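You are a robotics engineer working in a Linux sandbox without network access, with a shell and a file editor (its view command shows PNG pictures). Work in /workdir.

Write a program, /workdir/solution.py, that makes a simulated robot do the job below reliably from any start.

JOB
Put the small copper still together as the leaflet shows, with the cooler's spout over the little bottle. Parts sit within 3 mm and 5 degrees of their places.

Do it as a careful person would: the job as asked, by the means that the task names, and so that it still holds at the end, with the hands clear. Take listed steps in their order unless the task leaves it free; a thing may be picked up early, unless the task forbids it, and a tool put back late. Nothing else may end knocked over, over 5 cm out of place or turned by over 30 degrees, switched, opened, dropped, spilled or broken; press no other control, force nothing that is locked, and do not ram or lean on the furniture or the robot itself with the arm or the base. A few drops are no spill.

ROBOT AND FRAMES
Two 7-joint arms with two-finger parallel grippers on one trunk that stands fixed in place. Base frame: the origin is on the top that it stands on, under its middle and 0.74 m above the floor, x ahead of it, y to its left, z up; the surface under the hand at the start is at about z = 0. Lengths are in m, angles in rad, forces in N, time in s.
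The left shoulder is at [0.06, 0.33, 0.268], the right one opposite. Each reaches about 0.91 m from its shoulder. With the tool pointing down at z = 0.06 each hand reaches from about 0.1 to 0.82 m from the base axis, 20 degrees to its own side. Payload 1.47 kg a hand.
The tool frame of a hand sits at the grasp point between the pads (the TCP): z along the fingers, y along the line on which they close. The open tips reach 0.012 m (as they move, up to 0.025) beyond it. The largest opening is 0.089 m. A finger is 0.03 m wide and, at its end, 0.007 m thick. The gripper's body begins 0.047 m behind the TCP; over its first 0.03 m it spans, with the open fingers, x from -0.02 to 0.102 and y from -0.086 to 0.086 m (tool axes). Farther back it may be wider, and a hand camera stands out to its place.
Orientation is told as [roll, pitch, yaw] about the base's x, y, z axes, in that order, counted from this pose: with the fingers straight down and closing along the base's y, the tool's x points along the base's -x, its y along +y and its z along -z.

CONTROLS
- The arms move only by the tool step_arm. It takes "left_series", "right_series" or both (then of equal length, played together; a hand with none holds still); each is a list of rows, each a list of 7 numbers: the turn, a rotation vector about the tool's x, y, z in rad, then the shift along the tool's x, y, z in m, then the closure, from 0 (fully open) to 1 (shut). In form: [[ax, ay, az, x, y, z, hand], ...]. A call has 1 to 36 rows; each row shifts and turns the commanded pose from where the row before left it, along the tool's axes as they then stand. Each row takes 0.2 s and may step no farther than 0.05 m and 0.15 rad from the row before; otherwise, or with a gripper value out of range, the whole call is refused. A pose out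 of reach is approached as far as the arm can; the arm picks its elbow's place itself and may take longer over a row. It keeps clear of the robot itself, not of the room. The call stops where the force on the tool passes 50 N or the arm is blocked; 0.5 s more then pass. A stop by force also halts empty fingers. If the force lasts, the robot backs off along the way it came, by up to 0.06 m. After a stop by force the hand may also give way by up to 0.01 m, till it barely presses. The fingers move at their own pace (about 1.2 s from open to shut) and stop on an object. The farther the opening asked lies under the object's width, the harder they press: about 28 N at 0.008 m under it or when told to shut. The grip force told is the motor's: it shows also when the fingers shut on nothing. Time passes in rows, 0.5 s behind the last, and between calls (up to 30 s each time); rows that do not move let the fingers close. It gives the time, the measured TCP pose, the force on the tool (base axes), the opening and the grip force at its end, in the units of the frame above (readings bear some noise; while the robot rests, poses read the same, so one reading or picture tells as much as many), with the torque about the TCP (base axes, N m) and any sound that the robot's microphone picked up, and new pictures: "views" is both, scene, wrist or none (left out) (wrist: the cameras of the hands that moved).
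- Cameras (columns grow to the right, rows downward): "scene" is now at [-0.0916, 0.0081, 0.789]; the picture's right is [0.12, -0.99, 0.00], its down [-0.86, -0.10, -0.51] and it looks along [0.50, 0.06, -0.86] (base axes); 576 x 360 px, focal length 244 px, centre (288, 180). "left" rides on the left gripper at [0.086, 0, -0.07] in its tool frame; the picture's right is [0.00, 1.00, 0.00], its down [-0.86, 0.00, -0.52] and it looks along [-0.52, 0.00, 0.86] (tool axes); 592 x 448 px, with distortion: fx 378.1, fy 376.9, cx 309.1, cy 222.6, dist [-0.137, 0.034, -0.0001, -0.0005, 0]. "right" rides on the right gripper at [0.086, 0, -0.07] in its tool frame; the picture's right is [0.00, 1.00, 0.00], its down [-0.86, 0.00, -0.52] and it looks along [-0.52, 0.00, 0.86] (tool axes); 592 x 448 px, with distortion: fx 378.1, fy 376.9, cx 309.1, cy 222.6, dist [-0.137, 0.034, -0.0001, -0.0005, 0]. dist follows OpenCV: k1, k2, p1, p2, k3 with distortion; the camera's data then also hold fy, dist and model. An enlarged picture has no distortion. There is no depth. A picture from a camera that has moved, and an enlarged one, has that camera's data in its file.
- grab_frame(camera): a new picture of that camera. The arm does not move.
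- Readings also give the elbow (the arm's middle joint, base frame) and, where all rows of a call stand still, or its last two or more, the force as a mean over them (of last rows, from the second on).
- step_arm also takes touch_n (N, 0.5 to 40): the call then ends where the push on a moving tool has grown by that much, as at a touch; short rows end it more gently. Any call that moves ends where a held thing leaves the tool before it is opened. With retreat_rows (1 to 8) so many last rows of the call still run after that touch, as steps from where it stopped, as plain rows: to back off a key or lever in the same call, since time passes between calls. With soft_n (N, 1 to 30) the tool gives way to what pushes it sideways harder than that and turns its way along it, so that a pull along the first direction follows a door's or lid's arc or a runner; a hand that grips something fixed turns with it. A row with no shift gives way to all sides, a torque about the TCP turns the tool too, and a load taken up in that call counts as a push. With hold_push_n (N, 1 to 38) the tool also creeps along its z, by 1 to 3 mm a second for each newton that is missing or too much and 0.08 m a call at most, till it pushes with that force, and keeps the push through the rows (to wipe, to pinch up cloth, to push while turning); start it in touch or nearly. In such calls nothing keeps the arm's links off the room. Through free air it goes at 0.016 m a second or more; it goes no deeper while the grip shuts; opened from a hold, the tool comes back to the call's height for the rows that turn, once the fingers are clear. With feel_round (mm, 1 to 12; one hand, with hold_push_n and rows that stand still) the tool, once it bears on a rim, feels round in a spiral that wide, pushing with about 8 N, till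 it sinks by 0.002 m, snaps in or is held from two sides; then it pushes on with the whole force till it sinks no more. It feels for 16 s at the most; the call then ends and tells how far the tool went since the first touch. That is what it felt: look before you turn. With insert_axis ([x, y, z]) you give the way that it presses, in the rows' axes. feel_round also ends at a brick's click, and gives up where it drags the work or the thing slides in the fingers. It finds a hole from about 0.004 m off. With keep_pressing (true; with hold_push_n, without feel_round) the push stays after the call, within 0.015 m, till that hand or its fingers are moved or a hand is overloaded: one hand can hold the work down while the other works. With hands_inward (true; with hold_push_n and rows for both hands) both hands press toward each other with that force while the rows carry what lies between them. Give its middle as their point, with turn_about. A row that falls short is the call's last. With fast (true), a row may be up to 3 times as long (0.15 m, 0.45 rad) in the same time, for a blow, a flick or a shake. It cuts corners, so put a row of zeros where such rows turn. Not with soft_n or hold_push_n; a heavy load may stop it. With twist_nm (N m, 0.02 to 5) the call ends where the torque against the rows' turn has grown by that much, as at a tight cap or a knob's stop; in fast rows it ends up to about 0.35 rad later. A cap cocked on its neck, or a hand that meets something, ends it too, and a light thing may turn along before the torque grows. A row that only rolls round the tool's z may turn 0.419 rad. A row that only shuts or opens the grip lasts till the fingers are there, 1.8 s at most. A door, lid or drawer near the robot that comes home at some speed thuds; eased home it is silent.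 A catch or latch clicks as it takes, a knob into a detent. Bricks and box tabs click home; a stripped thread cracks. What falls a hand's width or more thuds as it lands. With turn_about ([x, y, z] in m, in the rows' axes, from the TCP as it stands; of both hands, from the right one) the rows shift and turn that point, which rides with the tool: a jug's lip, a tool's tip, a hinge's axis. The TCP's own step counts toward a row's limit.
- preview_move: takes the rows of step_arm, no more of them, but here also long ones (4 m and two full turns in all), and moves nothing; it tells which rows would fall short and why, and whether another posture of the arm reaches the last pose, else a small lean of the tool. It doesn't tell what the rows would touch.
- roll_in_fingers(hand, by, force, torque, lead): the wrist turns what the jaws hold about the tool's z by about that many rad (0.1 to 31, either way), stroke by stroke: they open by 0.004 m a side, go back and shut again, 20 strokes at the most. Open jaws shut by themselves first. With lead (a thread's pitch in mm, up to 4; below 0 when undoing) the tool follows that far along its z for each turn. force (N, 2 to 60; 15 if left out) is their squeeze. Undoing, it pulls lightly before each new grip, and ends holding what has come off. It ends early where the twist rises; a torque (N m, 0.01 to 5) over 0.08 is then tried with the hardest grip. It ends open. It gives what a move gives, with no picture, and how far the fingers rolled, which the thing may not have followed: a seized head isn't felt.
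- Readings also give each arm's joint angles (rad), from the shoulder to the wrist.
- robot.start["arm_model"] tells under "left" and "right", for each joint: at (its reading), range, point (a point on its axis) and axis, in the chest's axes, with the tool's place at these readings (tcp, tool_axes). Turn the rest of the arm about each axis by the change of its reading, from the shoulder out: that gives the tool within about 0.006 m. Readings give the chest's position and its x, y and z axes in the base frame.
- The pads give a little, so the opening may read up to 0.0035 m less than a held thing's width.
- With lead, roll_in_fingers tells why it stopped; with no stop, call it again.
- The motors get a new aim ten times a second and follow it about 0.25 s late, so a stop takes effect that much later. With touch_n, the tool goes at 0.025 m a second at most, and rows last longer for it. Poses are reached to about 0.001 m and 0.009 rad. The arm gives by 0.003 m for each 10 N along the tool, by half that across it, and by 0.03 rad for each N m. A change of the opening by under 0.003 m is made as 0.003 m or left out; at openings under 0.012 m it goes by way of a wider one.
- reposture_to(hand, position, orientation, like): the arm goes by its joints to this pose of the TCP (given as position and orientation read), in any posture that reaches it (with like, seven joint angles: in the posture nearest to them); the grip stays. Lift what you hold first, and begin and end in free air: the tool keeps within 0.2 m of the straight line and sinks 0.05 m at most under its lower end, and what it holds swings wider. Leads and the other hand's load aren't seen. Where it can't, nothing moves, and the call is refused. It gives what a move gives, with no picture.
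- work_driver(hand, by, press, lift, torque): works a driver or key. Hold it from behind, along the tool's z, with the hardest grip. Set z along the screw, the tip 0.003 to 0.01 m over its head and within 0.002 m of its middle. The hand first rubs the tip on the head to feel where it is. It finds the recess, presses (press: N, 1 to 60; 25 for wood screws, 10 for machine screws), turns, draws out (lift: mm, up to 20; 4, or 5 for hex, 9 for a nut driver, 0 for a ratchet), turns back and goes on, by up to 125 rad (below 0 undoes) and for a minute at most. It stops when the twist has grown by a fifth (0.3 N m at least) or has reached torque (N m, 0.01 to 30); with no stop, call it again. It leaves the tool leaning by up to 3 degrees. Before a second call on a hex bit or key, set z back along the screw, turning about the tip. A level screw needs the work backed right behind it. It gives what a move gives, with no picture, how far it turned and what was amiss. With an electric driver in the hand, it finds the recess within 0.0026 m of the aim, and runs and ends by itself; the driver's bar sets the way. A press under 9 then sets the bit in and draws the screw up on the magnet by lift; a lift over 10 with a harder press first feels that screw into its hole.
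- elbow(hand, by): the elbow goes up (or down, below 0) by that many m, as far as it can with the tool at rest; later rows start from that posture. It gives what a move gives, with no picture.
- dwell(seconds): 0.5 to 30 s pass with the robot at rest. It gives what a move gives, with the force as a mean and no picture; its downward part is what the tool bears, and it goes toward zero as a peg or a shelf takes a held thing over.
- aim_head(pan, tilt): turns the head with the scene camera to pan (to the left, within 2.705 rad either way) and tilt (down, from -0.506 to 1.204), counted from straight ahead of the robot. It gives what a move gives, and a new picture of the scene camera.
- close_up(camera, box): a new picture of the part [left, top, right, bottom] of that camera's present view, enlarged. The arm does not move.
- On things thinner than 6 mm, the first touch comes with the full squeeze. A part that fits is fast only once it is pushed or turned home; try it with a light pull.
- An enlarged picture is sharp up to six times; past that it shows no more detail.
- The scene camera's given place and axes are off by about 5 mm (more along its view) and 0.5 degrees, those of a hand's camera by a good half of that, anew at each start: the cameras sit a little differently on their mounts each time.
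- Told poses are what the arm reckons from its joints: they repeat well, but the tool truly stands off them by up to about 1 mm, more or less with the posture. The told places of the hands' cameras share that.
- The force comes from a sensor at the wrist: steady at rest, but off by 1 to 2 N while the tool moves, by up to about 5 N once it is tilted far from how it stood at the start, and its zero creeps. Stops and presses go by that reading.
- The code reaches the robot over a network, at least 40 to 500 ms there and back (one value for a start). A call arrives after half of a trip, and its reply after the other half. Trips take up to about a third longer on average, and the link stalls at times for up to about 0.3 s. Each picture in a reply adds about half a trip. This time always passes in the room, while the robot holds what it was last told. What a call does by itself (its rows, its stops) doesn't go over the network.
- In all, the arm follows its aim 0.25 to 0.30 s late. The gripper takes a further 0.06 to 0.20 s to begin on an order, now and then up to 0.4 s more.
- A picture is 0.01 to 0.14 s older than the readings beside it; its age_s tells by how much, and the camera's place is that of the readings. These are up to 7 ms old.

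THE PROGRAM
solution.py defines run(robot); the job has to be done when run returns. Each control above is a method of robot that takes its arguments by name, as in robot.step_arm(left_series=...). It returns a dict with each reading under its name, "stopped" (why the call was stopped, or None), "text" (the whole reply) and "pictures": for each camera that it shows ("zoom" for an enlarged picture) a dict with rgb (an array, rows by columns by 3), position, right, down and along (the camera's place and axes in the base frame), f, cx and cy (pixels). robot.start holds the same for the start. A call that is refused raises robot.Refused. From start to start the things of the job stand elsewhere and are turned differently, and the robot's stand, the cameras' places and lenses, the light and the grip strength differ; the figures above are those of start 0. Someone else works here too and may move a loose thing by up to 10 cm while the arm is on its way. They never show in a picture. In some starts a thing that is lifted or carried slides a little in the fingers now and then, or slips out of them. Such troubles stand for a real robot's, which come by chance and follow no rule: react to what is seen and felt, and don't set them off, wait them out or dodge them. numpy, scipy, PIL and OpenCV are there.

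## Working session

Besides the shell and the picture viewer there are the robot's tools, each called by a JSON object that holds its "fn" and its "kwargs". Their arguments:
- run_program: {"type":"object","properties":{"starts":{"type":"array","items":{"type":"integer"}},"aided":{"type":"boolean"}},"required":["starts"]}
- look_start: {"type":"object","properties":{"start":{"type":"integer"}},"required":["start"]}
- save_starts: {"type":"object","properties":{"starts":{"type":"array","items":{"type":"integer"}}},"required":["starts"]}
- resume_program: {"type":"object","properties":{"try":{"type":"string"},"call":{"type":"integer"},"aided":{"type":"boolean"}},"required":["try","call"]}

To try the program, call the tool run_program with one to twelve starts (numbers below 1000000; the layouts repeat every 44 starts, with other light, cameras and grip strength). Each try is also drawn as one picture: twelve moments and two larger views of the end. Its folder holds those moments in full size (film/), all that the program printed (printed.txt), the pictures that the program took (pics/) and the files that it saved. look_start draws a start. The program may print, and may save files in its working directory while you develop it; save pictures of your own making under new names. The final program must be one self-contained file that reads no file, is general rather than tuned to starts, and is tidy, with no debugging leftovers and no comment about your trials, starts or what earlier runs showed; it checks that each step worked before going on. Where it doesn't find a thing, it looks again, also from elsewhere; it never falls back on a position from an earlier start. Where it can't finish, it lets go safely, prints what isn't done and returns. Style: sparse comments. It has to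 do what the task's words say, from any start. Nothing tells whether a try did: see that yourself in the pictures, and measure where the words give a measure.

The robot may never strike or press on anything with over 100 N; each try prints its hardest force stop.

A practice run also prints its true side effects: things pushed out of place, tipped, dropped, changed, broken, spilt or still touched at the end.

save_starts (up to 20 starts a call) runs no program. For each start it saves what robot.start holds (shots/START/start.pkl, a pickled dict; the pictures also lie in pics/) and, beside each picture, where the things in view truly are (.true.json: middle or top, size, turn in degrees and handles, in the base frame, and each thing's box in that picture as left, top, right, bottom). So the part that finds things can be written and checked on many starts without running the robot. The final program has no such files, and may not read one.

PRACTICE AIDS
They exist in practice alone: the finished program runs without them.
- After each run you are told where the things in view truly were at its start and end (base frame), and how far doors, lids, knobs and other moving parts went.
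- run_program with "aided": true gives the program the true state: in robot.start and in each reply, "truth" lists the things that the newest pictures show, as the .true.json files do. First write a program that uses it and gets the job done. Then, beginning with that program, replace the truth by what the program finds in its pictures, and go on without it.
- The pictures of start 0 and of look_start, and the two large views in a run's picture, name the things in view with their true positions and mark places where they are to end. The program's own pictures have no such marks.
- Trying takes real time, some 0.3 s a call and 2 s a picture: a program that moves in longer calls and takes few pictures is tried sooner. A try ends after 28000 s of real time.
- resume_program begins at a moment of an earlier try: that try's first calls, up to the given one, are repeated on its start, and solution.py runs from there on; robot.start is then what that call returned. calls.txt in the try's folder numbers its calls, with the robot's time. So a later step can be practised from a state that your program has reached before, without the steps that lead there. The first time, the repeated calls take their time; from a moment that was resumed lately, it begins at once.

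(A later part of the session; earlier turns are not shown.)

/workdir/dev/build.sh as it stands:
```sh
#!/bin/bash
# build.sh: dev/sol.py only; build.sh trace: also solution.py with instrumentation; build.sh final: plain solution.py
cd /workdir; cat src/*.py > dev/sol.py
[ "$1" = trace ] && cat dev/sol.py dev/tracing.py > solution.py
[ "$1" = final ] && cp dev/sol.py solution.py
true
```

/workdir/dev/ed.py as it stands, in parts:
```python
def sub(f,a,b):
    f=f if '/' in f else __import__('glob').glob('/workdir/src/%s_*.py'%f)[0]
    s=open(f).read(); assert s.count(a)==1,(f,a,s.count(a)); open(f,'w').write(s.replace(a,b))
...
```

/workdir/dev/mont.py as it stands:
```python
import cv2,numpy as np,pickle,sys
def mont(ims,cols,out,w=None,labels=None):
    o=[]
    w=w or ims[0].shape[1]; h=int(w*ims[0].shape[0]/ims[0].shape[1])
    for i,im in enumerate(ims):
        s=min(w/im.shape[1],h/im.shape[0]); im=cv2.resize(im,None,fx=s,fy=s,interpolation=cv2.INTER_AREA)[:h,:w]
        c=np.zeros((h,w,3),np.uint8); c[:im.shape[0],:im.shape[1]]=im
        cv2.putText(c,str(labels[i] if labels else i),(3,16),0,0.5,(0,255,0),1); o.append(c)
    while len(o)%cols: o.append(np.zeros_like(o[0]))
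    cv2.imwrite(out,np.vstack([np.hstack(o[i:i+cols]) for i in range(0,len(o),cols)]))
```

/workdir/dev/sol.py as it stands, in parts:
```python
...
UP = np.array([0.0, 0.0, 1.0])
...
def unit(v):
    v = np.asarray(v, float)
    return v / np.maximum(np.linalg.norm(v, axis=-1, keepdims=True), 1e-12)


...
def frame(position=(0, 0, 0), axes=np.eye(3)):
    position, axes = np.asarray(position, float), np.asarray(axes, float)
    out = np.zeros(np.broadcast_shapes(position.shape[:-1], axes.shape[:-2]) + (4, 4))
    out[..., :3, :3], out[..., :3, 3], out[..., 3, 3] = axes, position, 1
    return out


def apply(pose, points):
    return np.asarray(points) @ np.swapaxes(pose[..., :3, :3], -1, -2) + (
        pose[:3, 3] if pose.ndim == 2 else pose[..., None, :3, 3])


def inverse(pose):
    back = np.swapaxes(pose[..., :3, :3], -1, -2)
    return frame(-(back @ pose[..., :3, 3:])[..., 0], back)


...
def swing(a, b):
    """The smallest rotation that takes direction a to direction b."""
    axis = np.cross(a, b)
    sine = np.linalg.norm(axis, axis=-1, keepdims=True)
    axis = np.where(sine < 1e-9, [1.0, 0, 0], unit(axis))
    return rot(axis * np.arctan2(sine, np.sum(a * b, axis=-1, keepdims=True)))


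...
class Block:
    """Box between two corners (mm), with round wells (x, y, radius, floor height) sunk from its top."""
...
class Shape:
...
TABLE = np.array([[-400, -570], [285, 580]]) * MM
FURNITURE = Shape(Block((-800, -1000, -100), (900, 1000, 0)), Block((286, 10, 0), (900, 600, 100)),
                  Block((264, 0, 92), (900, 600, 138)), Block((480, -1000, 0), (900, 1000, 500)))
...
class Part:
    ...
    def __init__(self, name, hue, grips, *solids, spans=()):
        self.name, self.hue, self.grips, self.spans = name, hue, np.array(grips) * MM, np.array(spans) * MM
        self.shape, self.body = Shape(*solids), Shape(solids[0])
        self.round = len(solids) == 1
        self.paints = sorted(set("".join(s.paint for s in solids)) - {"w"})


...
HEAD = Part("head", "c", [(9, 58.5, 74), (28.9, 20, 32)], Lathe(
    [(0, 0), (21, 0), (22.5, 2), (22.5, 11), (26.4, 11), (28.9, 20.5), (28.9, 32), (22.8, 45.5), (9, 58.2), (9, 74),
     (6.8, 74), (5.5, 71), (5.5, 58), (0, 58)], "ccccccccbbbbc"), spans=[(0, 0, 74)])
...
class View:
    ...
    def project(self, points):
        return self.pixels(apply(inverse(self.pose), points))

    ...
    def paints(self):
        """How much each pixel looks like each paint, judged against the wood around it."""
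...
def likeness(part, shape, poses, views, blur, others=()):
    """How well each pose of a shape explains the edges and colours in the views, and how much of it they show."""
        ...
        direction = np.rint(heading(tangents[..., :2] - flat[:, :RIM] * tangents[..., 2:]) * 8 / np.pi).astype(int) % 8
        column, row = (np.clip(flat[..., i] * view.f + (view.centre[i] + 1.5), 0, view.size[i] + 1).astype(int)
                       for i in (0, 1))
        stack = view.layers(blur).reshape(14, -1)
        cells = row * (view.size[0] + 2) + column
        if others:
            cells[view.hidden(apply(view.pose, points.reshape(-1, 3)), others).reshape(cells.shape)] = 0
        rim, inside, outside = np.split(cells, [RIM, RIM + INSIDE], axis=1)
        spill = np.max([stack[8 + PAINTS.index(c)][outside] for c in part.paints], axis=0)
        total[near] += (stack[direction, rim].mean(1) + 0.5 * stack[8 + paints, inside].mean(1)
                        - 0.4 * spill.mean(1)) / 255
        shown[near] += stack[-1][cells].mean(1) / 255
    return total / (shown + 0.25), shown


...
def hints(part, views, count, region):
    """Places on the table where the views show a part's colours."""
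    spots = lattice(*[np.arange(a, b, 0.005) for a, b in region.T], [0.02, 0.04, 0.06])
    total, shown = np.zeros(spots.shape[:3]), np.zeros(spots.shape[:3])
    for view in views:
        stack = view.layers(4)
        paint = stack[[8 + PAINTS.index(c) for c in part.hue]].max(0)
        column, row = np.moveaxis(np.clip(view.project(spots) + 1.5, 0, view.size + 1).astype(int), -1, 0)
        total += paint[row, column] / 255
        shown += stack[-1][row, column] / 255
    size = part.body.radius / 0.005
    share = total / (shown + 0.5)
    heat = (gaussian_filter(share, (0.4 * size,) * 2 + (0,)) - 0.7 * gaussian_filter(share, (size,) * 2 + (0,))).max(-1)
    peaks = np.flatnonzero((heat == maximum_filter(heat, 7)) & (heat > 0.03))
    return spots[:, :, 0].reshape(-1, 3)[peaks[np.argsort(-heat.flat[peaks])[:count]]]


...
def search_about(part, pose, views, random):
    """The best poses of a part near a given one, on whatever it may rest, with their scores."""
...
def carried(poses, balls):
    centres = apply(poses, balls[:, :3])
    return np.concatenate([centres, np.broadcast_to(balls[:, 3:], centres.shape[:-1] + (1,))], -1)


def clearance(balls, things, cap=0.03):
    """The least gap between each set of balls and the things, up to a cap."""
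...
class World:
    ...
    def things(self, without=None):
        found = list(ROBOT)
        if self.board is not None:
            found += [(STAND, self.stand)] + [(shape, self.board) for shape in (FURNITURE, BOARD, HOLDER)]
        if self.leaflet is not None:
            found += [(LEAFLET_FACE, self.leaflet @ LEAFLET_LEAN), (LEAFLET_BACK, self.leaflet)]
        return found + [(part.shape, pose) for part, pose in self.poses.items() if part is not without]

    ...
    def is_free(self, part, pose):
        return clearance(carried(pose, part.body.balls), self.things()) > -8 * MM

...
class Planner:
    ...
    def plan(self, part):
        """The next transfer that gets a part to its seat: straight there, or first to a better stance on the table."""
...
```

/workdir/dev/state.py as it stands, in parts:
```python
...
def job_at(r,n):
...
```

```bash
cd /workdir && cat src/i_job.py
```

```text
# ---------------------------------------------------------------- the job

PARKING = {hand: frame((0.28, 0.55 * side, 0.4), upright_tool(1.5 * side)) for hand, side in HANDS.items()}
TRIES, NEARLY = 10, 0.75
SEARCH_ORDER = (BOTTLE, DRUM, BOILER, COLUMN, COOLER, HEAD, BURNER, PIPE)

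# Rounds of looks for the left hand, mirrored for the right one: x and y looked at, distance and yaw.
TOURS = ([(0.3, 0.3, 0.52, 1.57), (0.33, 0, 0.46, 3.0), (0.33, 0, 0.46, 1.57), (0.33, 0, 0.46, 0)],
         [(0.46, 0.3, 0.42, 2.8), (0.25, 0.35, 0.42, 0.3), (0.2, 0.08, 0.42, 1.0)],
         [(0.5, 0.08, 0.4, 1.3), (0.3, 0.42, 0.4, 3.6), (0.16, 0.17, 0.4, 2.3)])


class Stuck(Exception):
    pass


class Job:
    def __init__(self, robot):
        self.rig, self.world = Rig(robot), World()
        self.planner = Planner(self.rig, self.world)
        self.scene = self.earlier = None
        self.tries = dict.fromkeys(PARTS, 0)

    def travel(self, hand, stops, part=None, grasp=None):
        """Goes to the first stop, in such a way that the arm can go on through the others."""
        rig = self.rig
        for path, *_ in islice(self.planner.routes(hand, rig.joints(hand), [rig.tool(hand), *stops], rig.width(hand),
                                                   part, grasp), 4):
            if rig.allows(hand, path):
                return rig.follow(hand, self.paced(np.array([rig.tool(hand), *path]), part, grasp)[1:])
        return False

    @staticmethod
    def paced(path, part, grasp):
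        """A part is carried slowly, and more so on its side, so that it wouldn't roll far if it fell."""
        if part is None:
            return path
        return halved(path if (path @ inverse(grasp) @ inverse(SEATS[part]))[:, 2, 2].min() > 0.85 else halved(path))

    def park(self, hand):
        """Takes a hand out of the way, bit by bit if there is no route. Its posture is reset only high above things."""
        rig, goal = self.rig, PARKING[hand]
        for _ in range(16):
            if apart(rig.tool(hand), goal)[0] < 0.02 or self.travel(hand, [goal]):
                break
            paths = self.planner.ways_out(hand, goal[:3, 3] + 0.05 * UP)
            if not any(rig.allows(hand, path) and rig.follow(hand, path, touch_n=8) for path in paths):
                break
        if rig.tool(hand)[2, 3] < goal[2, 3] - 0.02:
            raise Stuck("the %s arm has no safe way out" % hand)
        if np.abs(rig.joints(hand) - HOME).max() > 0.3:
            rig.reposture(hand, goal)

    def overview(self):
        for hand in HANDS:
            self.park(hand)
        self.scene = self.rig.look("scene", 244 * 1.8 / self.rig.robot.start["pictures"]["scene"]["f"])
        return self.scene

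    def scene_close_up(self, point, zoom):
        local = apply(inverse(self.scene.pose), point)
        return self.rig.look("scene", zoom, local[:2] / local[2])

    def look_from(self, hand, poses):
        views = [self.rig.look(hand) for pose in poses if self.travel(hand, [pose])]
        self.park(hand)
        return views

    def tour(self, looks):
        middle, views = self.world.board[1, 3], []
        for hand, side in HANDS.items():
            views += self.look_from(hand, [looking_at([x, side * y + middle * (1 - y / 0.45), 0.01], distance,
                                                      side * yaw, 0.25) for x, y, distance, yaw in looks])
        return views

    def get_bearings(self):
        """Finds the stand and the leaflet, and calibrates the cameras on the way. Returns the views that it took."""
        world = self.world
        for pan, tilt in ((0, 1.05), (0.15, 0.95), (-0.15, 1.15)):
            self.rig.call("aim_head", pan=pan, tilt=tilt)
            scene = self.overview()
            if world.find_stand(scene):
                world.find_leaflet(scene)
                views = [scene, *self.tour(TOURS[0])]
                if world.calibrate(views, self.rig.mount):
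                    world.find_leaflet(scene)
                    return views
        raise Stuck("the stand can't be found")

    def take_stock(self):
        """Checks that things are where they were, and looks for the parts that are not."""
        world, tours = self.world, TOURS
        if world.stand is not None and world.stand_is_there(self.overview()):
            views = [self.scene]
        else:
            seated = [part for part in PARTS if world.misfit(part) < 2]
            views, tours = self.get_bearings(), ((), *TOURS[1:])
            world.poses.update({part: world.seat(part) for part in seated})
        if PIPE not in world.poses and not world.former[PIPE]:
            world.poses[PIPE] = world.board @ PIPE_IN_HOLDER
        for part in reversed(PARTS):
            if part in world.poses and not world.is_covered(part) and world.is_gone(part, self.scene):
                world.lose(part)
        for looks, bar in zip(tours, (1.2, 1.05, 0.9)):
            missing = [part for part in SEARCH_ORDER if part not in world.poses]
            if missing:
                views += self.tour(looks)
                world.search(missing, views, changed_places(self.earlier or self.scene, self.scene, 3), bar)
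        if len(world.poses) == len(PARTS):
            self.earlier = self.scene

    def holds(self, transfer):
        return abs(self.rig.width(transfer.hand) - transfer.width) < 4 * MM

    def let_go(self, hand, opening):
        self.rig.grip(hand, opening)
        self.rig.slide(hand, backed(self.rig.tool(hand), STANDOFF), touch_n=12)

    def set_down(self, hand):
        """Lowers whatever the fingers hold till it rests."""
        self.rig.grip(hand, 0)
        if self.rig.width(hand) > 2 * MM:
            self.rig.sink(hand, self.rig.tool(hand), self.rig.tool(hand)[2, 3])

    def confirm(self, part, fresh, older=()):
        """Corrects a part's pose from views. If no fresh one shows it about there, it counts as lost."""
        world, before = self.world, self.world.poses[part]
        support = world.refine(part, [*fresh, *older], 2 * MM)
        gap = np.linalg.norm(apply(before - world.poses[part], part.shape.middle))
        angle = angle_between(before[:3, 2], world.poses[part][:3, 2])
        if support[:len(fresh)].max() > 0.23 and gap < 6 * MM and angle < 0.15:
            return True
        world.poses[part] = before
        world.lose(part)
        return False

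    def take(self, transfer, path):
        rig, part, hand = self.rig, transfer.part, transfer.hand
        rig.grip(hand, transfer.width + GAPE)
        if not (rig.follow(hand, path) and self.confirm(part, [rig.look(hand)], [self.scene])):
            return False
        pick = self.world.poses[part] @ transfer.grasp
        if not self.planner.has_room(transfer, pick):
            return False
        opening = self.planner.opening(transfer, pick)
        rig.grip(hand, opening)
        rig.slide(hand, backed(pick, STANDOFF - 0.01))
        if rig.slide(hand, pick, touch_n=5):
            rig.grip(hand, 0)
            if self.holds(transfer):
                return True
        self.let_go(hand, opening)
        return False

    def lower(self, hand, place):
        """Lowers the held part onto its place. Returns how far above that it came to rest, if it did."""
        rig, above = self.rig, shifted(place, 0.019 * UP)
        if rig.slide(hand, above, touch_n=5) and not rig.sink(hand, above, 0.025):
            return np.inf
        return rig.tool(hand)[2, 3] - place[2, 3]

    def carry(self, transfer, goal):
        """Takes the held part to just above a pose, by a second route if the arm falls short on the first."""
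        stops = self.planner.placing(transfer, goal)
        return any(self.holds(transfer) and self.travel(transfer.hand, stops, transfer.part, transfer.grasp)
                   for _ in range(2))

    def line_up(self, transfer, goal):
        """Looks how the part sits in the fingers above a pose, and makes up for it if it has slipped far.

        Returns the hand's view with the part masked, if all is well.
        """
        rig, part, hand = self.rig, transfer.part, transfer.hand
        for _ in range(3):
            if not self.holds(transfer) or abs(transfer.grasp[2, 1]) > 0.5:
                break
            tool = rig.tool(hand)
            views = [rig.look(hand), self.scene_close_up(apply(tool @ inverse(transfer.grasp), part.shape.middle), 5)]
            grasp, support = self.world.gauge(part, tool, transfer.grasp, views)
            if support < 0.24:
                break
            transfer.grasp = grasp
            if np.all(np.less(apart(tool, self.planner.placing(transfer, goal)[0]), (0.014, 0.2))):
                return views[0].masked((part.shape, tool @ inverse(grasp)))
            if not self.carry(transfer, goal):
                break
        return None

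    def seat(self, transfer):
        """Lowers the held part into its seat, with a new look at both before each try."""
        rig, part, hand = self.rig, transfer.part, transfer.hand
        for lenience in (0.4, 1, 1):
            view = self.line_up(transfer, transfer.goal)
            if not view:
                break
            aim = self.world.sight_seat(part, view, lenience)
            above, place, _ = self.planner.placing(
                transfer, frame(aim[:3, 3], (transfer.goal if part.round else aim)[:3, :3]))
            if not self.planner.has_room(transfer, place):
                break
            rig.slide(hand, above)
            if self.lower(hand, place) < 3 * MM:
                return True
            rig.slide(hand, above)
        return False

    def deposit(self, transfer, goal):
        """Sets the held part down on the table, from above a pose and as near to that as the hand has room for."""
        rig, hand = self.rig, transfer.hand
        if self.line_up(transfer, goal) and self.planner.has_room(transfer, goal @ transfer.grasp):
            rig.slide(hand, self.planner.placing(transfer, goal)[0], touch_n=5)
        self.set_down(hand)

    def take_back(self, transfer, origin):
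        """Returns a part to where it came from: as it stood there, or else as it now hangs in the fingers."""
        rig, hand = self.rig, transfer.hand
        rig.grip(hand, 0)
        transfer.width = max(rig.width(hand), 8 * MM)
        if self.carry(transfer, origin):
            self.deposit(transfer, origin)
        else:
            self.carry(transfer, frame(origin[:3, 3] + 0.03 * UP, (rig.tool(hand) @ inverse(transfer.grasp))[:3, :3]))
            self.set_down(hand)

    def put(self, transfer):
        """Takes the held part to its goal, or else back, and looks how it stands. Tells whether it got there."""
        rig, world, part, hand = self.rig, self.world, transfer.part, transfer.hand
        origin = world.lose(part)
        rig.slide(hand, shifted(rig.tool(hand), self.planner.raised(hand, part, origin)))
        arrived = self.carry(transfer, transfer.goal)
        if arrived and apart(transfer.goal, world.seat(part))[0] > 1 * MM:
            self.deposit(transfer, transfer.goal)
        elif not (arrived and self.seat(transfer)):
            arrived = False
            self.take_back(transfer, origin)
        world.poses[part] = rig.tool(hand) @ inverse(transfer.grasp)
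        if rig.width(hand) < 2 * MM:
            world.lose(part)
        self.let_go(hand, self.planner.opening(transfer, rig.tool(hand)))
        view = rig.look(hand)
        self.park(hand)
        if part in world.poses:
            self.confirm(part, [view, self.scene_close_up(apply(world.poses[part], part.shape.middle), 5)])
        return arrived and not NEARLY < world.misfit(part) < 3

    def advance(self, part):
        """Makes one transfer toward seating a part. A grasp that didn't work out is avoided next time."""
        plan = part in self.world.poses and self.planner.plan(part)
        if not plan:
            self.tries[part] += 2
            if part in self.world.poses:
                self.world.lose(part)
            return
        transfer, path = plan
        setbacks = self.planner.setbacks[transfer.part]
        setbacks.append((transfer.width, self.world.poses[transfer.part] @ transfer.grasp))
        if self.take(transfer, path) and self.put(transfer):
            setbacks.clear()

    def inspect(self):
        """Measures the still from three sides."""
        middle = apply(self.world.stand, 0.17 * UP)
        views = [self.scene_close_up(middle, 3)]
        for hand, side in HANDS.items():
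            views += self.look_from(hand, [looking_at(middle, 0.36, 4.4 * side, -0.15)])
        for part in PARTS:
            if self.world.misfit(part) < 3 and not (part in (BURNER, DRUM) and self.world.is_covered(part)):
                self.world.refine(part, views, 1.5 * MM)

    def undone(self):
        """The parts not in place. One that is nearly too far off and still on top counts as such for a few tries."""
        misfits = [self.world.misfit(part) for part in PARTS]
        return [part for i, part in enumerate(PARTS)
                if misfits[i] > (NEARLY if self.tries[part] < 3 and min(misfits[i + 1:] + [np.inf]) > 2 else 1)]

    def assemble(self):
        while True:
            self.take_stock()
            if all(self.world.misfit(part) < 2 for part in self.undone()[:1]):
                self.inspect()
            if not self.undone():
                return
            part = self.undone()[0]
            self.tries[part] += 1
            if self.tries[part] > TRIES:
                raise Stuck("the %s won't go into place" % part.name)
            try:
                self.advance(part)
            except self.rig.robot.Refused:
                self.withdraw()

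    def withdraw(self):
        """Sets down what the hands hold, and takes them out of the way."""
        for hand in HANDS:
            with suppress(Stuck, self.rig.robot.Refused):
                if self.rig.closure[hand] == 1:
                    self.set_down(hand)
                    self.let_go(hand, self.rig.width(hand) + 2 * GAPE)
                self.park(hand)


def run(robot):
    job = Job(robot)
    try:
        job.assemble()
        print("The still is assembled.")
    except (Stuck, robot.Refused) as reason:
        print("Stopped: %s. Not in place: %s." % (reason, ", ".join(part.name for part in job.undone())))
    finally:
        job.withdraw()
```

```bash
cd /workdir && cat dev/srch2.py; cat /tmp/t.py; cat dev/state.py; ls runs | tail -5; ls runs/038*/ | head
```

```text
import sys; sys.path.insert(0,'dev')
from state import *
r=sys.argv[1]; ns=eval(sys.argv[2]); part=BY[sys.argv[3]]; earlier=int(sys.argv[4])
job,D=job_at(r,ns[-1]); w=job.world; views=[D[n]['view'] for n in ns]
w.poses.pop(part,None)
name=[k for k in D[-1]['truth'] if part.name in k][0]; print(D[ns[-1]]['truth'][name])
ch=changed_places(D[earlier]['view'],views[0],3); print('changes',ch*1e3)
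vs=[v.masked((Shape(STAND.solids[1]),w.stand)) for v in views]
h=hints(part,vs,12,TABLE+w.board[:2,3]); print('hints',h*1e3)
c=np.array(D[-1]['truth'][name]['centre'])
for v,n in zip(vs,ns): print(n,v.camera,v.project(c),v.contains(v.project(c)))
for s,p in search_near(part,c*[1,1,0]+[0,0,.03],vs,w.ground,w.random): print('%.2f'%s,apply(p,part.shape.middle)*1e3,p[:3,2],w.is_free(part,p))
w.search([part],views,ch,0.5)
if part in w.poses:
    p=w.poses[part]; print('found',apply(p,part.shape.middle)*1e3,p[:3,2],likeness(part,figure(part),p[None],vs,2),w.refine(part,vs,2*MM)*100)
import sys; sys.path.insert(0,'/workdir/dev')
from state import *
job,D=job_at('038:103',72); w=job.world; part=HEAD
ns=[52,53,56,61]; views=[D[n]['view'] for n in ns]
c0=np.array([.609,.457,.024])
for n in (52,60,66,72,95,136): print(n,D[n]['truth']['copper onion head']['centre'],D[n]['truth']['copper onion head']['yaw'])
g=frame(c0,swing(UP,unit([-.75,.5,-.42])))@frame(-part.shape.middle)
best=search_about(part,g,views,w.random)
for s,p in best: print('%.2f'%s,apply(p,part.shape.middle)*1e3,p[:3,2]*100,[ '%.2f'%likeness(part,part.shape,p[None],[v],2)[0][0] for v in views])
p=best[0][1]; ims=[]
for v in views:
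    im=draw(v,[(part.shape,p)],scale=3); c=(v.project(c0)*3).astype(int); r=int(3*.07*v.f/np.linalg.norm(c0-v.eye))
    ims.append(np.pad(im,((r,r),(r,r),(0,0)))[c[1]:c[1]+2*r,c[0]:c[0]+2*r].copy())
mont(ims,4,'/tmp/a.png',350,list(map(str,ns)))
import sys; sys.path.insert(0,'dev')
from see import *
import time
class Fake:
    class Refused(Exception): pass
    def __init__(s,start): s.start=start
    def preview_move(s,**k): return dict(text='every row is in reach')
def job_at(r,n):
    D=views_of(r); d=D[n]; st=int(r.split(':')[1])%44
    start=pickle.load(open('/workdir/shots/%d/start.pkl'%(st if st<40 else 0),'rb'))
    job=Job(Fake(start)); job.rig.state.update(d['s']); job.rig.mount.update(D[-1]['mount'])
    w=job.world; w.stand=d['stand']; w.board=d.get('board',d['stand']); w.poses={BY[k]:v for k,v in d['poses'].items()}; w.find_leaflet(D[0]['view'])
    for h,a in job.rig.arms.items():
        if apart(job.rig.tool(h),PARKING[h])[0]<.02: job.rig.state[h+'_joint angles']=a.solve(PARKING[h][None],HOME,10)[0][0]
    return job,D
038_start108
038_start109
038_start111
038_start112
038_start113
runs/038_start103/:
calls.txt
film
film.png
log.txt
pics
printed.txt
solution.py
views.pkl
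```

```bash
cd /workdir; cat dev/an.sh; cat dev/tracing.py
```

```text
for d in runs/$1_start*; do echo "== ${d#*start}"; grep -E "REPOST|TRAVEL|STOP|NOTE|STAGING|False|lost|NOT|None|MISFITS|lower (inf|[0-9][0-9])|MOVED|GONE" $d/log.txt | grep -v TOUCH | cut -c1-${2:-170}; done


# ================= dev instrumentation
import time as _time, pickle as _pickle, traceback as _tb
np.set_printoptions(precision=1, suppress=True, linewidth=200)
_NAMES={'spirit burner':BURNER,'fire drum':DRUM,'copper boiler':BOILER,'brass lavender column':COLUMN,'copper onion head':HEAD,'little bottle':BOTTLE,'copper cooler':COOLER,'swan neck pipe':PIPE}
class _S: log=None; t0=_time.time(); job=None; truth={}; views=[]; depth=0; calls=0
def _log(*a):
    print('%4.0f %3d'%(_time.time()-_S.t0,_S.calls),*a,file=_S.log,flush=True)
def _p(T): return '(%.1f %.1f %.1f) tilt %.1f to %.0f'%(*T[:3,3]*1e3,np.degrees(angle_between(T[:3,2],UP)),np.degrees(heading(T[:3,2])))
def _t(T): return '(%.0f %.0f %.0f) lean %.0f to %.0f cam %.0f'%(*T[:3,3]*1e3,np.degrees(angle_between(T[:3,2],-UP)),np.degrees(heading(-T[:3,2])),np.degrees(heading(T[:3,0])))
def _d(a,b): return '%s mm %s deg'%((b[:3,3]-a[:3,3])*1e3,np.degrees(rotvec(b[:3,:3]@a[:3,:3].T)))
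def _tr(part,pose):
    for n,p in _NAMES.items():
        if p is part and n in _S.truth:
            t=_S.truth[n]; return ' |err %s tilt %s yaw %s'%((apply(pose,part.shape.middle-[0.0021*(part is PIPE),0,0])-t['centre'])*1e3,t.get('tilt'),t.get('yaw'))
    return ''
def _wrap(cls,name):
    def deco(f):
        orig=getattr(cls,name); setattr(cls,name,lambda *a,**k:f(orig,*a,**k))
    return deco
@_wrap(Rig,'call')
def _(o,s,control,**k):
    r=o(s,control,**k); _S.calls+=1
    if r.get('truth'): _S.truth.update({t['name']:t for t in r['truth']} if isinstance(r['truth'],list) else r['truth'])
    if r.get('stopped'): _log('      STOP',control,r['stopped'][:130].replace('the force on the tool changed by as much as was asked','TOUCH').split('; the commanded')[0])
    for line in r['text'].split('\n'):
        if any(w in line.lower() for w in ('sound','thud','heard','fell short','falls short')): _log('      NOTE',line[:200])
    return r
@_wrap(Rig,'allows')
def _(o,s,h,path):
    rows=s.rows(h,path[np.unique(np.linspace(0,len(path)-1,36).astype(int))])
    try: text=s.robot.preview_move(**{h+'_series':rows})['text']
    except s.robot.Refused as e: text='REFUSED '+str(e)
    r='every row is in reach' in text
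    if not r:
        import re
        m=re.search(r'row (\d+)',text); at=path[np.unique(np.linspace(0,len(path)-1,36).astype(int))][min(int(m.group(1)),len(rows))-1] if m else path[-1]
        _log('    preview refused',h[0],'at',_t(at),'of',len(rows),re.sub(r'(\d+, )+','..',' '.join(text.split()))[:230])
    return r
@_wrap(Rig,'follow')
def _(o,s,h,path,**k):
    t=s.arms[h].follow(path,s.joints(h)); r=o(s,h,path,**k)
    if r and len(path)>5:
        a=s.arms[h]; e=np.array(s.state[h+'_elbow']); room=_S.job.planner.arm_gap(h,s.joints(h)[None],_S.job.world.things()[2:])
        miss=-1 if t is None else np.linalg.norm(apply(a.links(t[-1])[2],a.points[3])-e)
        if not 0<=miss<0.02 or room[0]<0.02: _log('    ELBOW miss %.0f room %.0f'%(miss*1e3,room[0]*1e3),e*1e3,s.joints(h))
    _log('    go',h[0],len(path),k or '',_t(path[-1]),'off',_d(path[-1],s.tool(h)),'F',s.force(h),'w%.1f'%(s.width(h)*1e3),'' if r else 'SHORT')
    return r
@_wrap(Rig,'grip')
def _(o,s,h,w):
    o(s,h,w); _log('    grip',h[0],'%.0f ->%.1f'%(w*1e3,s.width(h)*1e3),'F',s.force(h))
@_wrap(Rig,'reposture')
def _(o,s,h,g):
    _log('    reposture' if apart(s.tool(h),g)[0]<0.03 else '    REPOSTURE',h,s.joints(h)); o(s,h,g)
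@_wrap(Rig,'look')
def _(o,s,*a):
    v=o(s,*a); v.picture['n']=len(_S.views); w=_S.job.world
    _S.views.append(dict(cam=v.camera,board=w.board,pic=dict(v.picture,rgb=cv2.imencode('.png',v.picture['rgb'])[1]),s={k:x for k,x in s.state.items() if k not in('pictures','truth','text')},truth=dict(_S.truth),
                         poses={p.name:x for p,x in w.poses.items()},stand=w.stand,mount=dict(s.mount),fits=[],call=_S.calls))
    return v
@_wrap(World,'calibrate')
def _(o,s,views,mount):
    r=o(s,views,mount); _log('calibrate',r,len(views),_p(s.stand),_d(s.stand,s.board),*['%s %s'%(c,_d(np.eye(4),m[1])) for c,m in mount.items()],mount['left'][0]*1e3); return r
@_wrap(World,'search')
def _(o,s,parts,views,*a):
    _log('search',[p.name for p in parts],'views',[v.picture['n'] for v in views]); _S.depth+=1; o(s,parts,views,*a); _S.depth-=1
    for p in parts: _log('  found',p.name,*((_p(s.poses[p]),'score %.2f'%likeness(p,p.shape,s.poses[p][None],views,1)[0][0],_tr(p,s.poses[p])) if p in s.poses else ['NOT']))
@_wrap(World,'is_gone')
def _(o,s,part,view):
    r=o(s,part,view); (a,),(b,)=likeness(part,part.shape,s.poses[part][None],[view],2,s.in_front(part))
    _S.matches.append('%s %.2f%s'%(part.name[:4],a*(1+.25/b) if b>.4 else 1,' GONE' if r else '')); return r
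@_wrap(World,'refine')
def _(o,s,part,views,slack):
    b=s.poses[part]; r=o(s,part,views,slack)
    if not _S.depth:
        n=views[0].picture['n']
        for v in views: _S.views[v.picture['n']]['fits'].append(('refine',part.name,b,s.poses[part],r))
        _log('  refine #%d'%n,part.name,'sup',*['%.2f'%x for x in r],_p(s.poses[part]),'moved',_d(b,s.poses[part]),_tr(part,s.poses[part]))
    return r
@_wrap(World,'gauge')
def _(o,s,part,tool,grasp,views):
    g,r=o(s,part,tool,grasp,views); n=views[0].picture['n']; a,b=tool@inverse(grasp),tool@inverse(g)
    for v in views: _S.views[v.picture['n']]['fits'].append(('gauge',part.name,a,b,r))
    _log('  gauge #%d'%n,part.name,'sup %.2f'%r,'in tool',_d(inverse(grasp),inverse(g)),_tr(part,b)); return g,r
@_wrap(World,'sight_seat')
def _(o,s,part,view,*a):
    r=o(s,part,view,*a); _log('  seat',_d(s.seat(part),r)); return r
@_wrap(Planner,'plan')
def _(o,s,part):
    t=_time.time(); r=o(s,part); tr=r and r[0]
    _log('PLAN',part.name,'%.0fs'%(_time.time()-t),tr and '%s w%.0f c%.1f pick %s place %s%s'%(tr.hand[0],tr.width*1e3,tr.cost,_t(s.world.poses[tr.part]@tr.grasp),_t(tr.goal@tr.grasp),'' if apart(tr.goal,s.world.seat(part))[0]<1e-3 else ' STAGING '+tr.part.name)); return r
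@_wrap(World,'stand_is_there')
def _(o,s,v):
    r=o(s,v)
    p,sup=fit_pose(STAND,s.stand,[v],[2*MM,2*MM,0,0,0,0.01],[6*MM,3*MM],s.in_front(None)[1:]); _S.matches.append('STAND%s %.2f %.1f'%('' if r else ' MOVED',sup[0],apart(p,s.stand)[0]*1e3)); return r
@_wrap(Job,'inspect')
def _(o,s):
    _log('INSPECT'); o(s); _log('MISFITS',*['%.2f'%s.world.misfit(p) for p in PARTS])
@_wrap(Job,'travel')
def _(o,s,h,*a):
    r=o(s,h,*a)
    if not r: _log('  TRAVEL FAILED',h,_t(a[0][0]),s.rig.joints(h))
    return r
@_wrap(Job,'take_stock')
def _(o,s):
    _S.matches=[]; o(s); _log('stock',*_S.matches,'| undone',len(s.undone()))
@_wrap(Job,'lower')
def _(o,s,h,place,*a):
    r=o(s,h,place,*a); _log('  lower %.1f'%(r*1e3),_d(place,s.rig.tool(h)),'F',s.rig.force(h)); return r
@_wrap(Job,'put')
def _(o,s,tr):
    r=o(s,tr); p=tr.part
    _log('PUT',p.name,r,'misfit %.2f'%s.world.misfit(p),_d(s.world.seat(p),s.world.poses[p]) if p in s.world.poses else 'lost'); return r
@_wrap(Job,'__init__')
def _(o,s,robot):
    now=robot.start
    if 'arm_model' not in now or len(now['pictures'])<3 or now['t']>1:
        import os,re
        robot.start=_pickle.load(open('/workdir/shots/%s/start.pkl'%open('/workdir/dev/resume.txt').read().strip(),'rb'))
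    o(s,robot); _S.job=s; s.rig.state.update(now)
_run=run
def run(robot):
    _S.log=open('log.txt','w'); _S.t0=_time.time(); _S.views=[]; _S.calls=0; _S.truth={}
    try: _run(robot)
    except BaseException: _log(_tb.format_exc()); print('CRASH',_tb.format_exc()[-400:])
    finally: _pickle.dump(_S.views,open('views.pkl','wb')); _log('end t',_S.job.rig.state['t'])
```

```bash
cd /workdir && export OMP_NUM_THREADS=1 OPENBLAS_NUM_THREADS=1 && grep -nE "search|found|PLAN|Stop" runs/038_start103/log.txt | cut -c1-220 | tail -40; cat > /tmp/t2.py <<'E'
import sys; sys.path.insert(0,'/workdir/dev')
from state import *
job,D=job_at('038:103',72); w=job.world; part=HEAD
ns=[52,53,56,61]; views=[D[n]['view'] for n in ns]
c0=np.array([.609,.457,.024])
g=frame(c0,swing(UP,unit([-.75,.5,-.42])))@frame(-part.shape.middle)
best=search_about(part,g,views,w.random)
p=best[0][1]
print(apply(inverse(w.board),apply(p,part.shape.middle))*1e3, w.is_free(part,p), clearance(carried(p,part.body.balls),w.things()))
for n in range(52,73):
    v=D[n]['view']
    a=likeness(part,part.shape,p[None],[v],2)
    b=likeness(part,part.shape,p[None],[v],2,[(FURNITURE,w.board)])
    part.paints=['c']; c=likeness(part,part.shape,p[None],[v],2); part.paints=['b','c']
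    print(n,v.camera,np.round(v.eye*1e3),'%.2f %.2f'%(a[0][0],a[1][0]),'| furn %.2f %.2f'%(b[0][0],b[1][0]),'| c only %.2f'%c[0][0])
w.poses[part]=p
import time; t=time.time(); r=job.planner.plan(part); print(time.time()-t, r and (r[0].hand,r[0].width,r[0].cost))
E
python3 /tmp/t2.py
```

```text
20: 252  25   found drum (218.2 392.2 6.4) tilt 13.6 to -179 score 1.15  |err [0.7 0.2 0.3] tilt 14 yaw 2.0
21: 252  25   found boiler (500.4 215.6 10.0) tilt 21.0 to -1 score 0.85  |err [ 0.4 -0.6  1. ] tilt 21 yaw -59.0
22: 252  25   found column (429.8 386.9 12.0) tilt 0.0 to 147 score 0.93  |err [ 0.8 -0.1  0. ] tilt 0 yaw -63.0
23: 253  25   found cooler (330.1 -251.2 12.0) tilt 0.0 to 113 score 0.85  |err [ 0.8 -1.2  0.1] tilt 0 yaw -90.0
24: 253  25   found head (187.8 -16.7 39.1) tilt 115.2 to -177 score 0.94  |err [ 0.3 -0.5 -0.6] tilt 114 yaw -81.0
25: 253  25   found burner (344.3 255.7 12.0) tilt 0.0 to 56 score 0.87  |err [ 0.3 -0.3 -0.3] tilt 0 yaw -127.0
27: 277  25 PLAN burner 25s l w10 c2.3 pick (344 256 64) lean 0 to 56 cam 27 place (360 124 70) lean 0 to -180 cam 30
50: 346  45 PLAN drum 13s l w58 c3.0 pick (212 397 54) lean 22 to 65 cam 38 place (363 130 72) lean 30 to 60 cam 60
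73: 438  65 PLAN boiler 4s l w53 c2.4 pick (526 213 89) lean 10 to -43 cam -155 place (357 121 154) lean 15 to -135 cam -135
96: 516  85 PLAN column 6s l w53 c0.7 pick (430 387 57) lean 0 to 147 cam 40 place (360 124 187) lean 0 to -180 cam 45
120: 734 106 PLAN head 149s l w58 c9.5 pick (170 -19 40) lean 12 to -146 cam 5 place (416 298 49) lean 15 to -90 cam -90 STAGING head
153: 848 143 search ['head'] views [35, 36, 37, 38, 39, 40, 41, 42, 43]
154: 856 143   found head (187.0 -10.9 40.2) tilt 116.2 to -168 score 0.94  |err [ 0.5 -1.1 -0.1] tilt 115 yaw -72.0
159:1076 143 PLAN head 220s l w58 c10.3 pick (171 -18 40) lean 24 to -101 cam -162 place (416 298 49) lean 15 to -90 cam 90 STAGING head
180:1195 167 PLAN head 6s l w58 c5.2 pick (420 322 49) lean 61 to 89 cam -90 place (354 118 221) lean 30 to -135 cam -135
212:1294 203 search ['head'] views [52, 53, 54, 55, 56, 57, 58, 59, 60]
213:1301 203   found head NOT
222:1353 217 search ['head'] views [52, 53, 54, 55, 56, 57, 58, 59, 60, 61, 62, 63, 64, 65, 66]
223:1365 217   found head NOT
234:1430 233 search ['head'] views [52, 53, 54, 55, 56, 57, 58, 59, 60, 61, 62, 63, 64, 65, 66, 67, 68, 69, 70, 71, 72]
235:1441 233   found head (617.9 467.6 11.4) tilt 44.1 to -94 score 0.48  |err [  6.9 -15.1  13.9] tilt 115 yaw 132.0
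237:1455 233 PLAN head 13s l w18 c5.6 pick (601 413 67) lean 54 to -132 cam 157 place (349 118 262) lean 30 to -150 cam -150
254:1541 257 search ['head'] views [74, 75, 76, 77, 78, 79, 80, 81, 82]
255:1547 257   found head NOT
264:1603 271 search ['head'] views [74, 75, 76, 77, 78, 79, 80, 81, 82, 83, 84, 85, 86, 87, 88]
265:1614 271   found head NOT
276:1678 287 search ['head'] views [74, 75, 76, 77, 78, 79, 80, 81, 82, 83, 84, 85, 86, 87, 88, 89, 90, 91, 92, 93, 94]
277:1687 287   found head NOT
291:1759 308 search ['head'] views [95, 96, 97, 98, 99, 100, 101, 102, 103]
292:1766 308   found head NOT
301:1824 322 search ['head'] views [95, 96, 97, 98, 99, 100, 101, 102, 103, 104, 105, 106, 107, 108, 109]
302:1834 322   found head NOT
313:1898 338 search ['head'] views [95, 96, 97, 98, 99, 100, 101, 102, 103, 104, 105, 106, 107, 108, 109, 110, 111, 112, 113, 114, 115]
314:1907 338   found head NOT
329:1968 359 search ['head'] views [116, 117, 118, 119, 120, 121, 122, 123, 124]
330:1973 359   found head NOT
339:2017 373 search ['head'] views [116, 117, 118, 119, 120, 121, 122, 123, 124, 125, 126, 127, 128, 129, 130]
340:2024 373   found head NOT
351:2074 389 search ['head'] views [116, 117, 118, 119, 120, 121, 122, 123, 124, 125, 126, 127, 128, 129, 130, 131, 132, 133, 134, 135, 136]
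352:2085 389   found head NOT
[253.9 393.2  23. ] False -0.009605837421945929
52 scene [-94.  -3. 787.] 0.49 1.00 | furn 0.49 1.00 | c only 0.67
53 left [300. 171. 507.] 0.48 1.00 | furn 0.61 0.86 | c only 0.62
54 left [463.  45. 449.] 0.00 0.00 | furn 0.00 0.00 | c only 0.00
55 left [330. -68. 450.] 0.01 0.15 | furn 0.00 0.00 | c only 0.01
56 left [197.  65. 449.] 0.56 1.00 | furn 0.59 0.83 | c only 0.71
57 right [ 298. -129.  512.] 0.00 0.00 | furn 0.00 0.00 | c only 0.00
58 right [460.  86. 455.] 0.00 0.00 | furn 0.00 0.00 | c only 0.00
59 right [328. 197. 455.] 0.00 0.00 | furn 0.00 0.00 | c only 0.00
60 right [198.  63. 455.] 0.20 0.24 | furn 0.19 0.15 | c only 0.20
61 left [576. 281. 410.] 0.71 1.00 | furn 0.68 0.66 | c only 0.74
62 left [134. 329. 411.] 0.37 0.36 | furn 0.38 0.33 | c only 0.41
63 left [133.  31. 411.] 0.00 0.00 | furn 0.00 0.00 | c only 0.00
64 right [ 572. -236.  419.] 0.00 0.00 | furn 0.00 0.00 | c only 0.00
65 right [ 135. -300.  416.] 0.00 0.00 | furn 0.00 0.00 | c only 0.00
66 right [132.  73. 418.] 0.00 0.00 | furn 0.00 0.00 | c only 0.00
67 left [470.  22. 394.] 0.54 0.48 | furn 0.55 0.46 | c only 0.54
68 left [404. 475. 393.] 0.00 0.00 | furn 0.00 0.00 | c only 0.00
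69 left [238. 123. 393.] 0.00 0.00 | furn 0.00 0.00 | c only 0.00
70 right [467.  83. 398.] 0.00 0.00 | furn 0.00 0.00 | c only 0.00
71 right [ 403. -465.  399.] 0.00 0.00 | furn 0.00 0.00 | c only 0.00
72 right [234. -42. 398.] 0.00 0.00 | furn 0.00 0.00 | c only 0.00
2.9826292991638184 ('left', np.float64(0.0578), np.float64(7.471227157527756))
```

```bash
cd /workdir && export OMP_NUM_THREADS=1 OPENBLAS_NUM_THREADS=1 && ls dev; cat dev/see.py; cat > /tmp/t3.py <<'E'
import sys; sys.path.insert(0,'/workdir/dev')
from state import *
job,D=job_at('038:103',72); w=job.world; part=HEAD
ns=[52,53,56,61]; views=[D[n]['view'] for n in ns]
c0=np.array([.609,.457,.024])
print(D[-1]['truth']['copper onion head'])
g=frame(c0,swing(UP,unit([-.75,.5,-.42])))@frame(-part.shape.middle)
best=search_about(part,g,views,w.random)
p=best[0][1]
print(apply(p,part.shape.middle)*1e3,p[:3,2])
for sh,po in w.things():
    for s in sh.solids:
        c=clearance(carried(p,part.body.balls),[(Shape(s),po)])
        if c<0.02: print(type(s).__name__,s.bounds*1e3,c*1e3)
ims=[]
for v in views:
    P=v.paints(); c=v.project(c0).astype(int); r=int(.12*v.f/np.linalg.norm(c0-v.eye))
    for im in (v.rgb, (np.dstack([P['c'],P['b'],P['k']])*255).astype(np.uint8)):
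        ims.append(np.pad(im,((r,r),(r,r),(0,0)))[c[1]:c[1]+2*r,c[0]:c[0]+2*r].copy())
mont(ims,4,'/tmp/a.png',300,['']*8)
E
python3 /tmp/t3.py
```

```text
an.sh
base0.py
build.sh
cal3.py
cal4.py
cal5.py
calib.py
chk.py
collect.py
colours.py
drops.py
ed.py
exp_head.py
find1.py
gam.py
gev.py
gexp.py
grips.py
gsel.py
gset.py
gshow.py
leaf.py
lf.sh
lg.sh
ls.sh
matches.py
meas.py
mem.py
mont.py
obs.py
out1.py
plan1.py
plan2.py
plan3.py
plan4.py
plan5.py
plan6.py
plan7.py
plan8.py
prep.py
ref2.py
refine.py
refparts.py
resume.txt
see.py
see2.py
sol.py
srch.py
srch2.py
state.py
t1.py
tg.py
tracing.py
tstand.py
views.py
world0.py
world1.py
yaw1.py
yaw2.py
import sys,glob; sys.path.insert(0,'dev')
from calib import *
BY={p.name:p for p in PARTS}
np.set_printoptions(precision=1,suppress=True,linewidth=170)
def rundir(r): return r if '/' in r else glob.glob('/workdir/runs/'+r.replace(':','_start')+('' if ':' in r else '_*'))[0]
def views_of(r):
    D=pickle.load(open(rundir(r)+'/views.pkl','rb')); last=D[-1]['mount']={c:m if isinstance(m,tuple) else (np.zeros(3),m) for c,m in D[-1]['mount'].items()}
    for d in D:
        pic=dict(d['pic'],rgb=cv2.imdecode(d['pic']['rgb'],1)); s=d['s']
        masks=[(gripper(max(0,round(s[h+'_grip_width'],4)),1),tcp(s,h)) for h in HANDS]+[(CAMERA,tcp(s,h)) for h in HANDS if h!=d['cam']]
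        d['view']=View(d['cam'],pic,last,masks); d['tool']=shifted(tcp(s,d['cam']),last[d['cam']][0]) if d['cam']!='scene' else None
    return D
def show(d,crop=True,overlay=True):
    v=d['view']; items={BY[n]:p for n,p in d['poses'].items()}; focus=None
    for f in d['fits']: items[BY[f[1]]]=f[3]; focus=(BY[f[1]],f[3])
    it=[(p.shape,x) for p,x in items.items()]+([(STAND,d['stand'])] if d['stand'] is not None else [])
    k=2 if crop and focus else 1
    im=draw(v,it if overlay else [],scale=k)
    if crop and focus:
        c=apply(focus[1],focus[0].shape.middle); u=v.project(c)*k; r=int(k*1.35*focus[0].shape.radius*v.f/np.linalg.norm(c-v.eye))
        im=np.pad(im,((2*r,2*r),(2*r,2*r),(0,0)))[int(u[1])+r:int(u[1])+3*r,int(u[0])+r:int(u[0])+3*r]
    return im
if __name__=='__main__':
    D=views_of(sys.argv[1]); a=[x for x in sys.argv[2:] if x[0]!='-']; o=[x for x in sys.argv[2:] if x[0]=='-']
    ims=[show(D[int(n)],'-w' not in o,'-r' not in o) for n in a]; c=min(len(ims),3 if len(ims)!=4 else 2)
    mont(ims,c,'/tmp/a.png',{1:900,2:600,3:460}[c],a)
{'name': 'copper onion head', 'centre': [0.609, 0.457, 0.024], 'size': [0.058, 0.058, 0.074], 'yaw': 132.0, 'tilt': 115, 'foot_top_z': [-0.02, 0.068]}
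[609.4 457.5  22.9] [-0.8  0.5 -0.4]
Block [[ -800. -1000.  -100.]
 [  900.  1000.     0.]] -1.0703920349320883
Block [[286.  10.   0.]
 [900. 600. 100.]] -9.605837421945928
```

View /tmp/a.png

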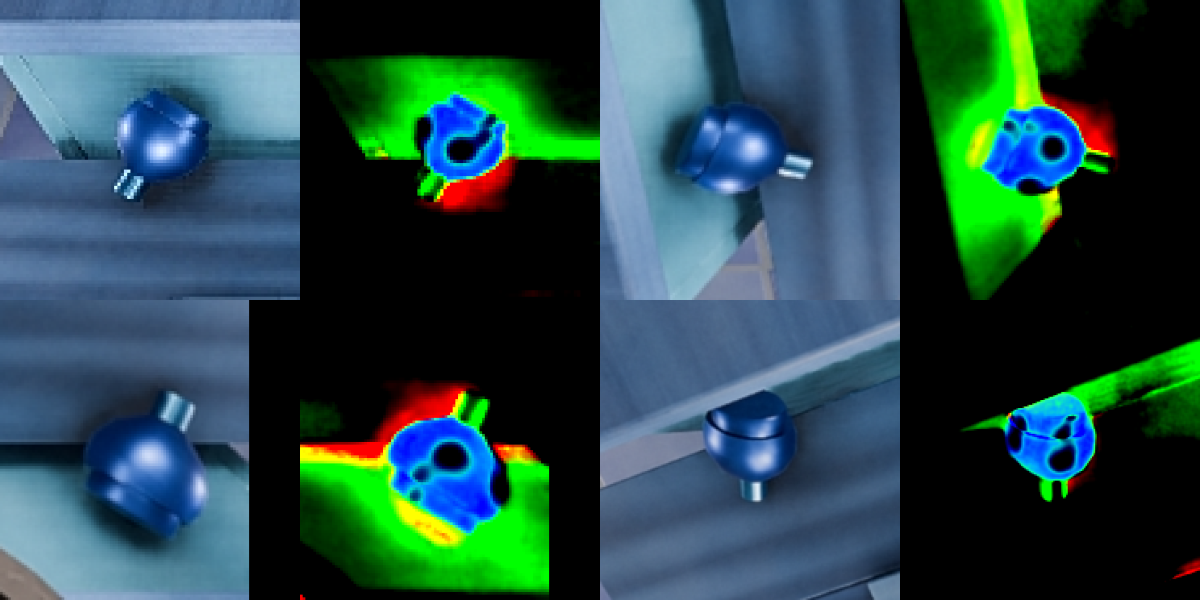

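```bash
cd /workdir && export OMP_NUM_THREADS=1 OPENBLAS_NUM_THREADS=1 && cp -r src /tmp/src_038 && cat dev/ed.py && head -20 dev/calib.py && python3 - <<'E'
import sys; sys.path.insert(0,'dev')
from ed import *
sub('d','for c in part.paints]','for c in part.hue]')
sub('b','''        self.paints = sorted(set("".join(s.paint for s in solids)) - {"w"})\n''','')
sub('b','Block((286, 10, 0), (900, 600, 100))','Block((294, 10, 0), (900, 600, 100))')
E
bash dev/build.sh; grep -n "\.paints" dev/sol.py; grep -c "search \[" runs/03[2-8]*/log.txt | tr '\n' ' ' | sed 's#runs/##g; s#/log.txt##g'
```

```text
def sub(f,a,b):
    f=f if '/' in f else __import__('glob').glob('/workdir/src/%s_*.py'%f)[0]
    s=open(f).read(); assert s.count(a)==1,(f,a,s.count(a)); open(f,'w').write(s.replace(a,b))
def between(f,a,b,new):
    f=f if '/' in f else __import__('glob').glob('/workdir/src/%s_*.py'%f)[0]
    s=open(f).read(); assert s.count(a)==1,(f,a,s.count(a)); i=s.index(a); j=s.index(b,i) if b else len(s); open(f,'w').write(s[:i]+new+s[j:])
import sys,pickle,time,copy; sys.path.insert(0,'dev')
from sol import *
import sol
from mont import mont
def tcp(s,h): return frame(s[h+'_position'],Rotation.from_euler('xyz',s[h+'_orientation']).as_matrix()@DOWNWARD)
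def load(path,mount):
    D=pickle.load(open(path,'rb')); V=[]
    for d in D:
        v=View(d['cam'],d['pic'],mount,[(gripper(d['s'][h+'_grip_width']),tcp(d['s'],h)) for h in('left','right')]); v.tag=d['tag']; V.append(v)
    return V,D[-1]['truth']
def draw(v,items,others=(),scale=1):
    im=v.rgb[:,:,::-1].copy()
    if scale!=1: im=cv2.resize(im,None,fx=scale,fy=scale,interpolation=cv2.INTER_CUBIC)
    for sh,pose in items:
        p,_=visible_edges(v,sh,pose,[o for o in list(items)+list(others) if o[0] is not sh],300)
        for u in (v.project(apply(pose,p))+0.5)*scale-0.5: cv2.circle(im,tuple(int(x) for x in u*16),int(12*min(scale,1.5)),(0,255,0),-1,cv2.LINE_AA,4)
    return im
def calib(V,S0,shapes):
    cams=['left','right','scene']
    def sights(x):
538:            paints = self.paints()
1173:        paints = view.paints()
1196:        white = view.paints()["p"]
032_start56:2 032_start58:2 032_start60:2 032_start61:2 032_start64:2 032_start66:3 032_start67:1 032_start88:2 033_start68:1 033_start70:1 033_start71:1 033_start72:1 033_start73:1 033_start74:1 033_start76:2 033_start78:2 034_start57:1 034_start75:1 034_start77:1 034_start79:1 034_start80:1 034_start81:1 034_start83:1 034_start89:1 035_start75:0 036_start101:3 036_start104:2 036_start107:1 036_start110:1 036_start90:5 036_start92:1 036_start95:3 036_start98:1 037_start100:3 037_start102:1 037_start91:1 037_start93:1 037_start94:1 037_start96:1 037_start97:1 037_start99:1 038_start103:14 038_start105:1 038_start106:3 038_start108:2 038_start109:1 038_start111:3 038_start112:2 038_start113:3 
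```

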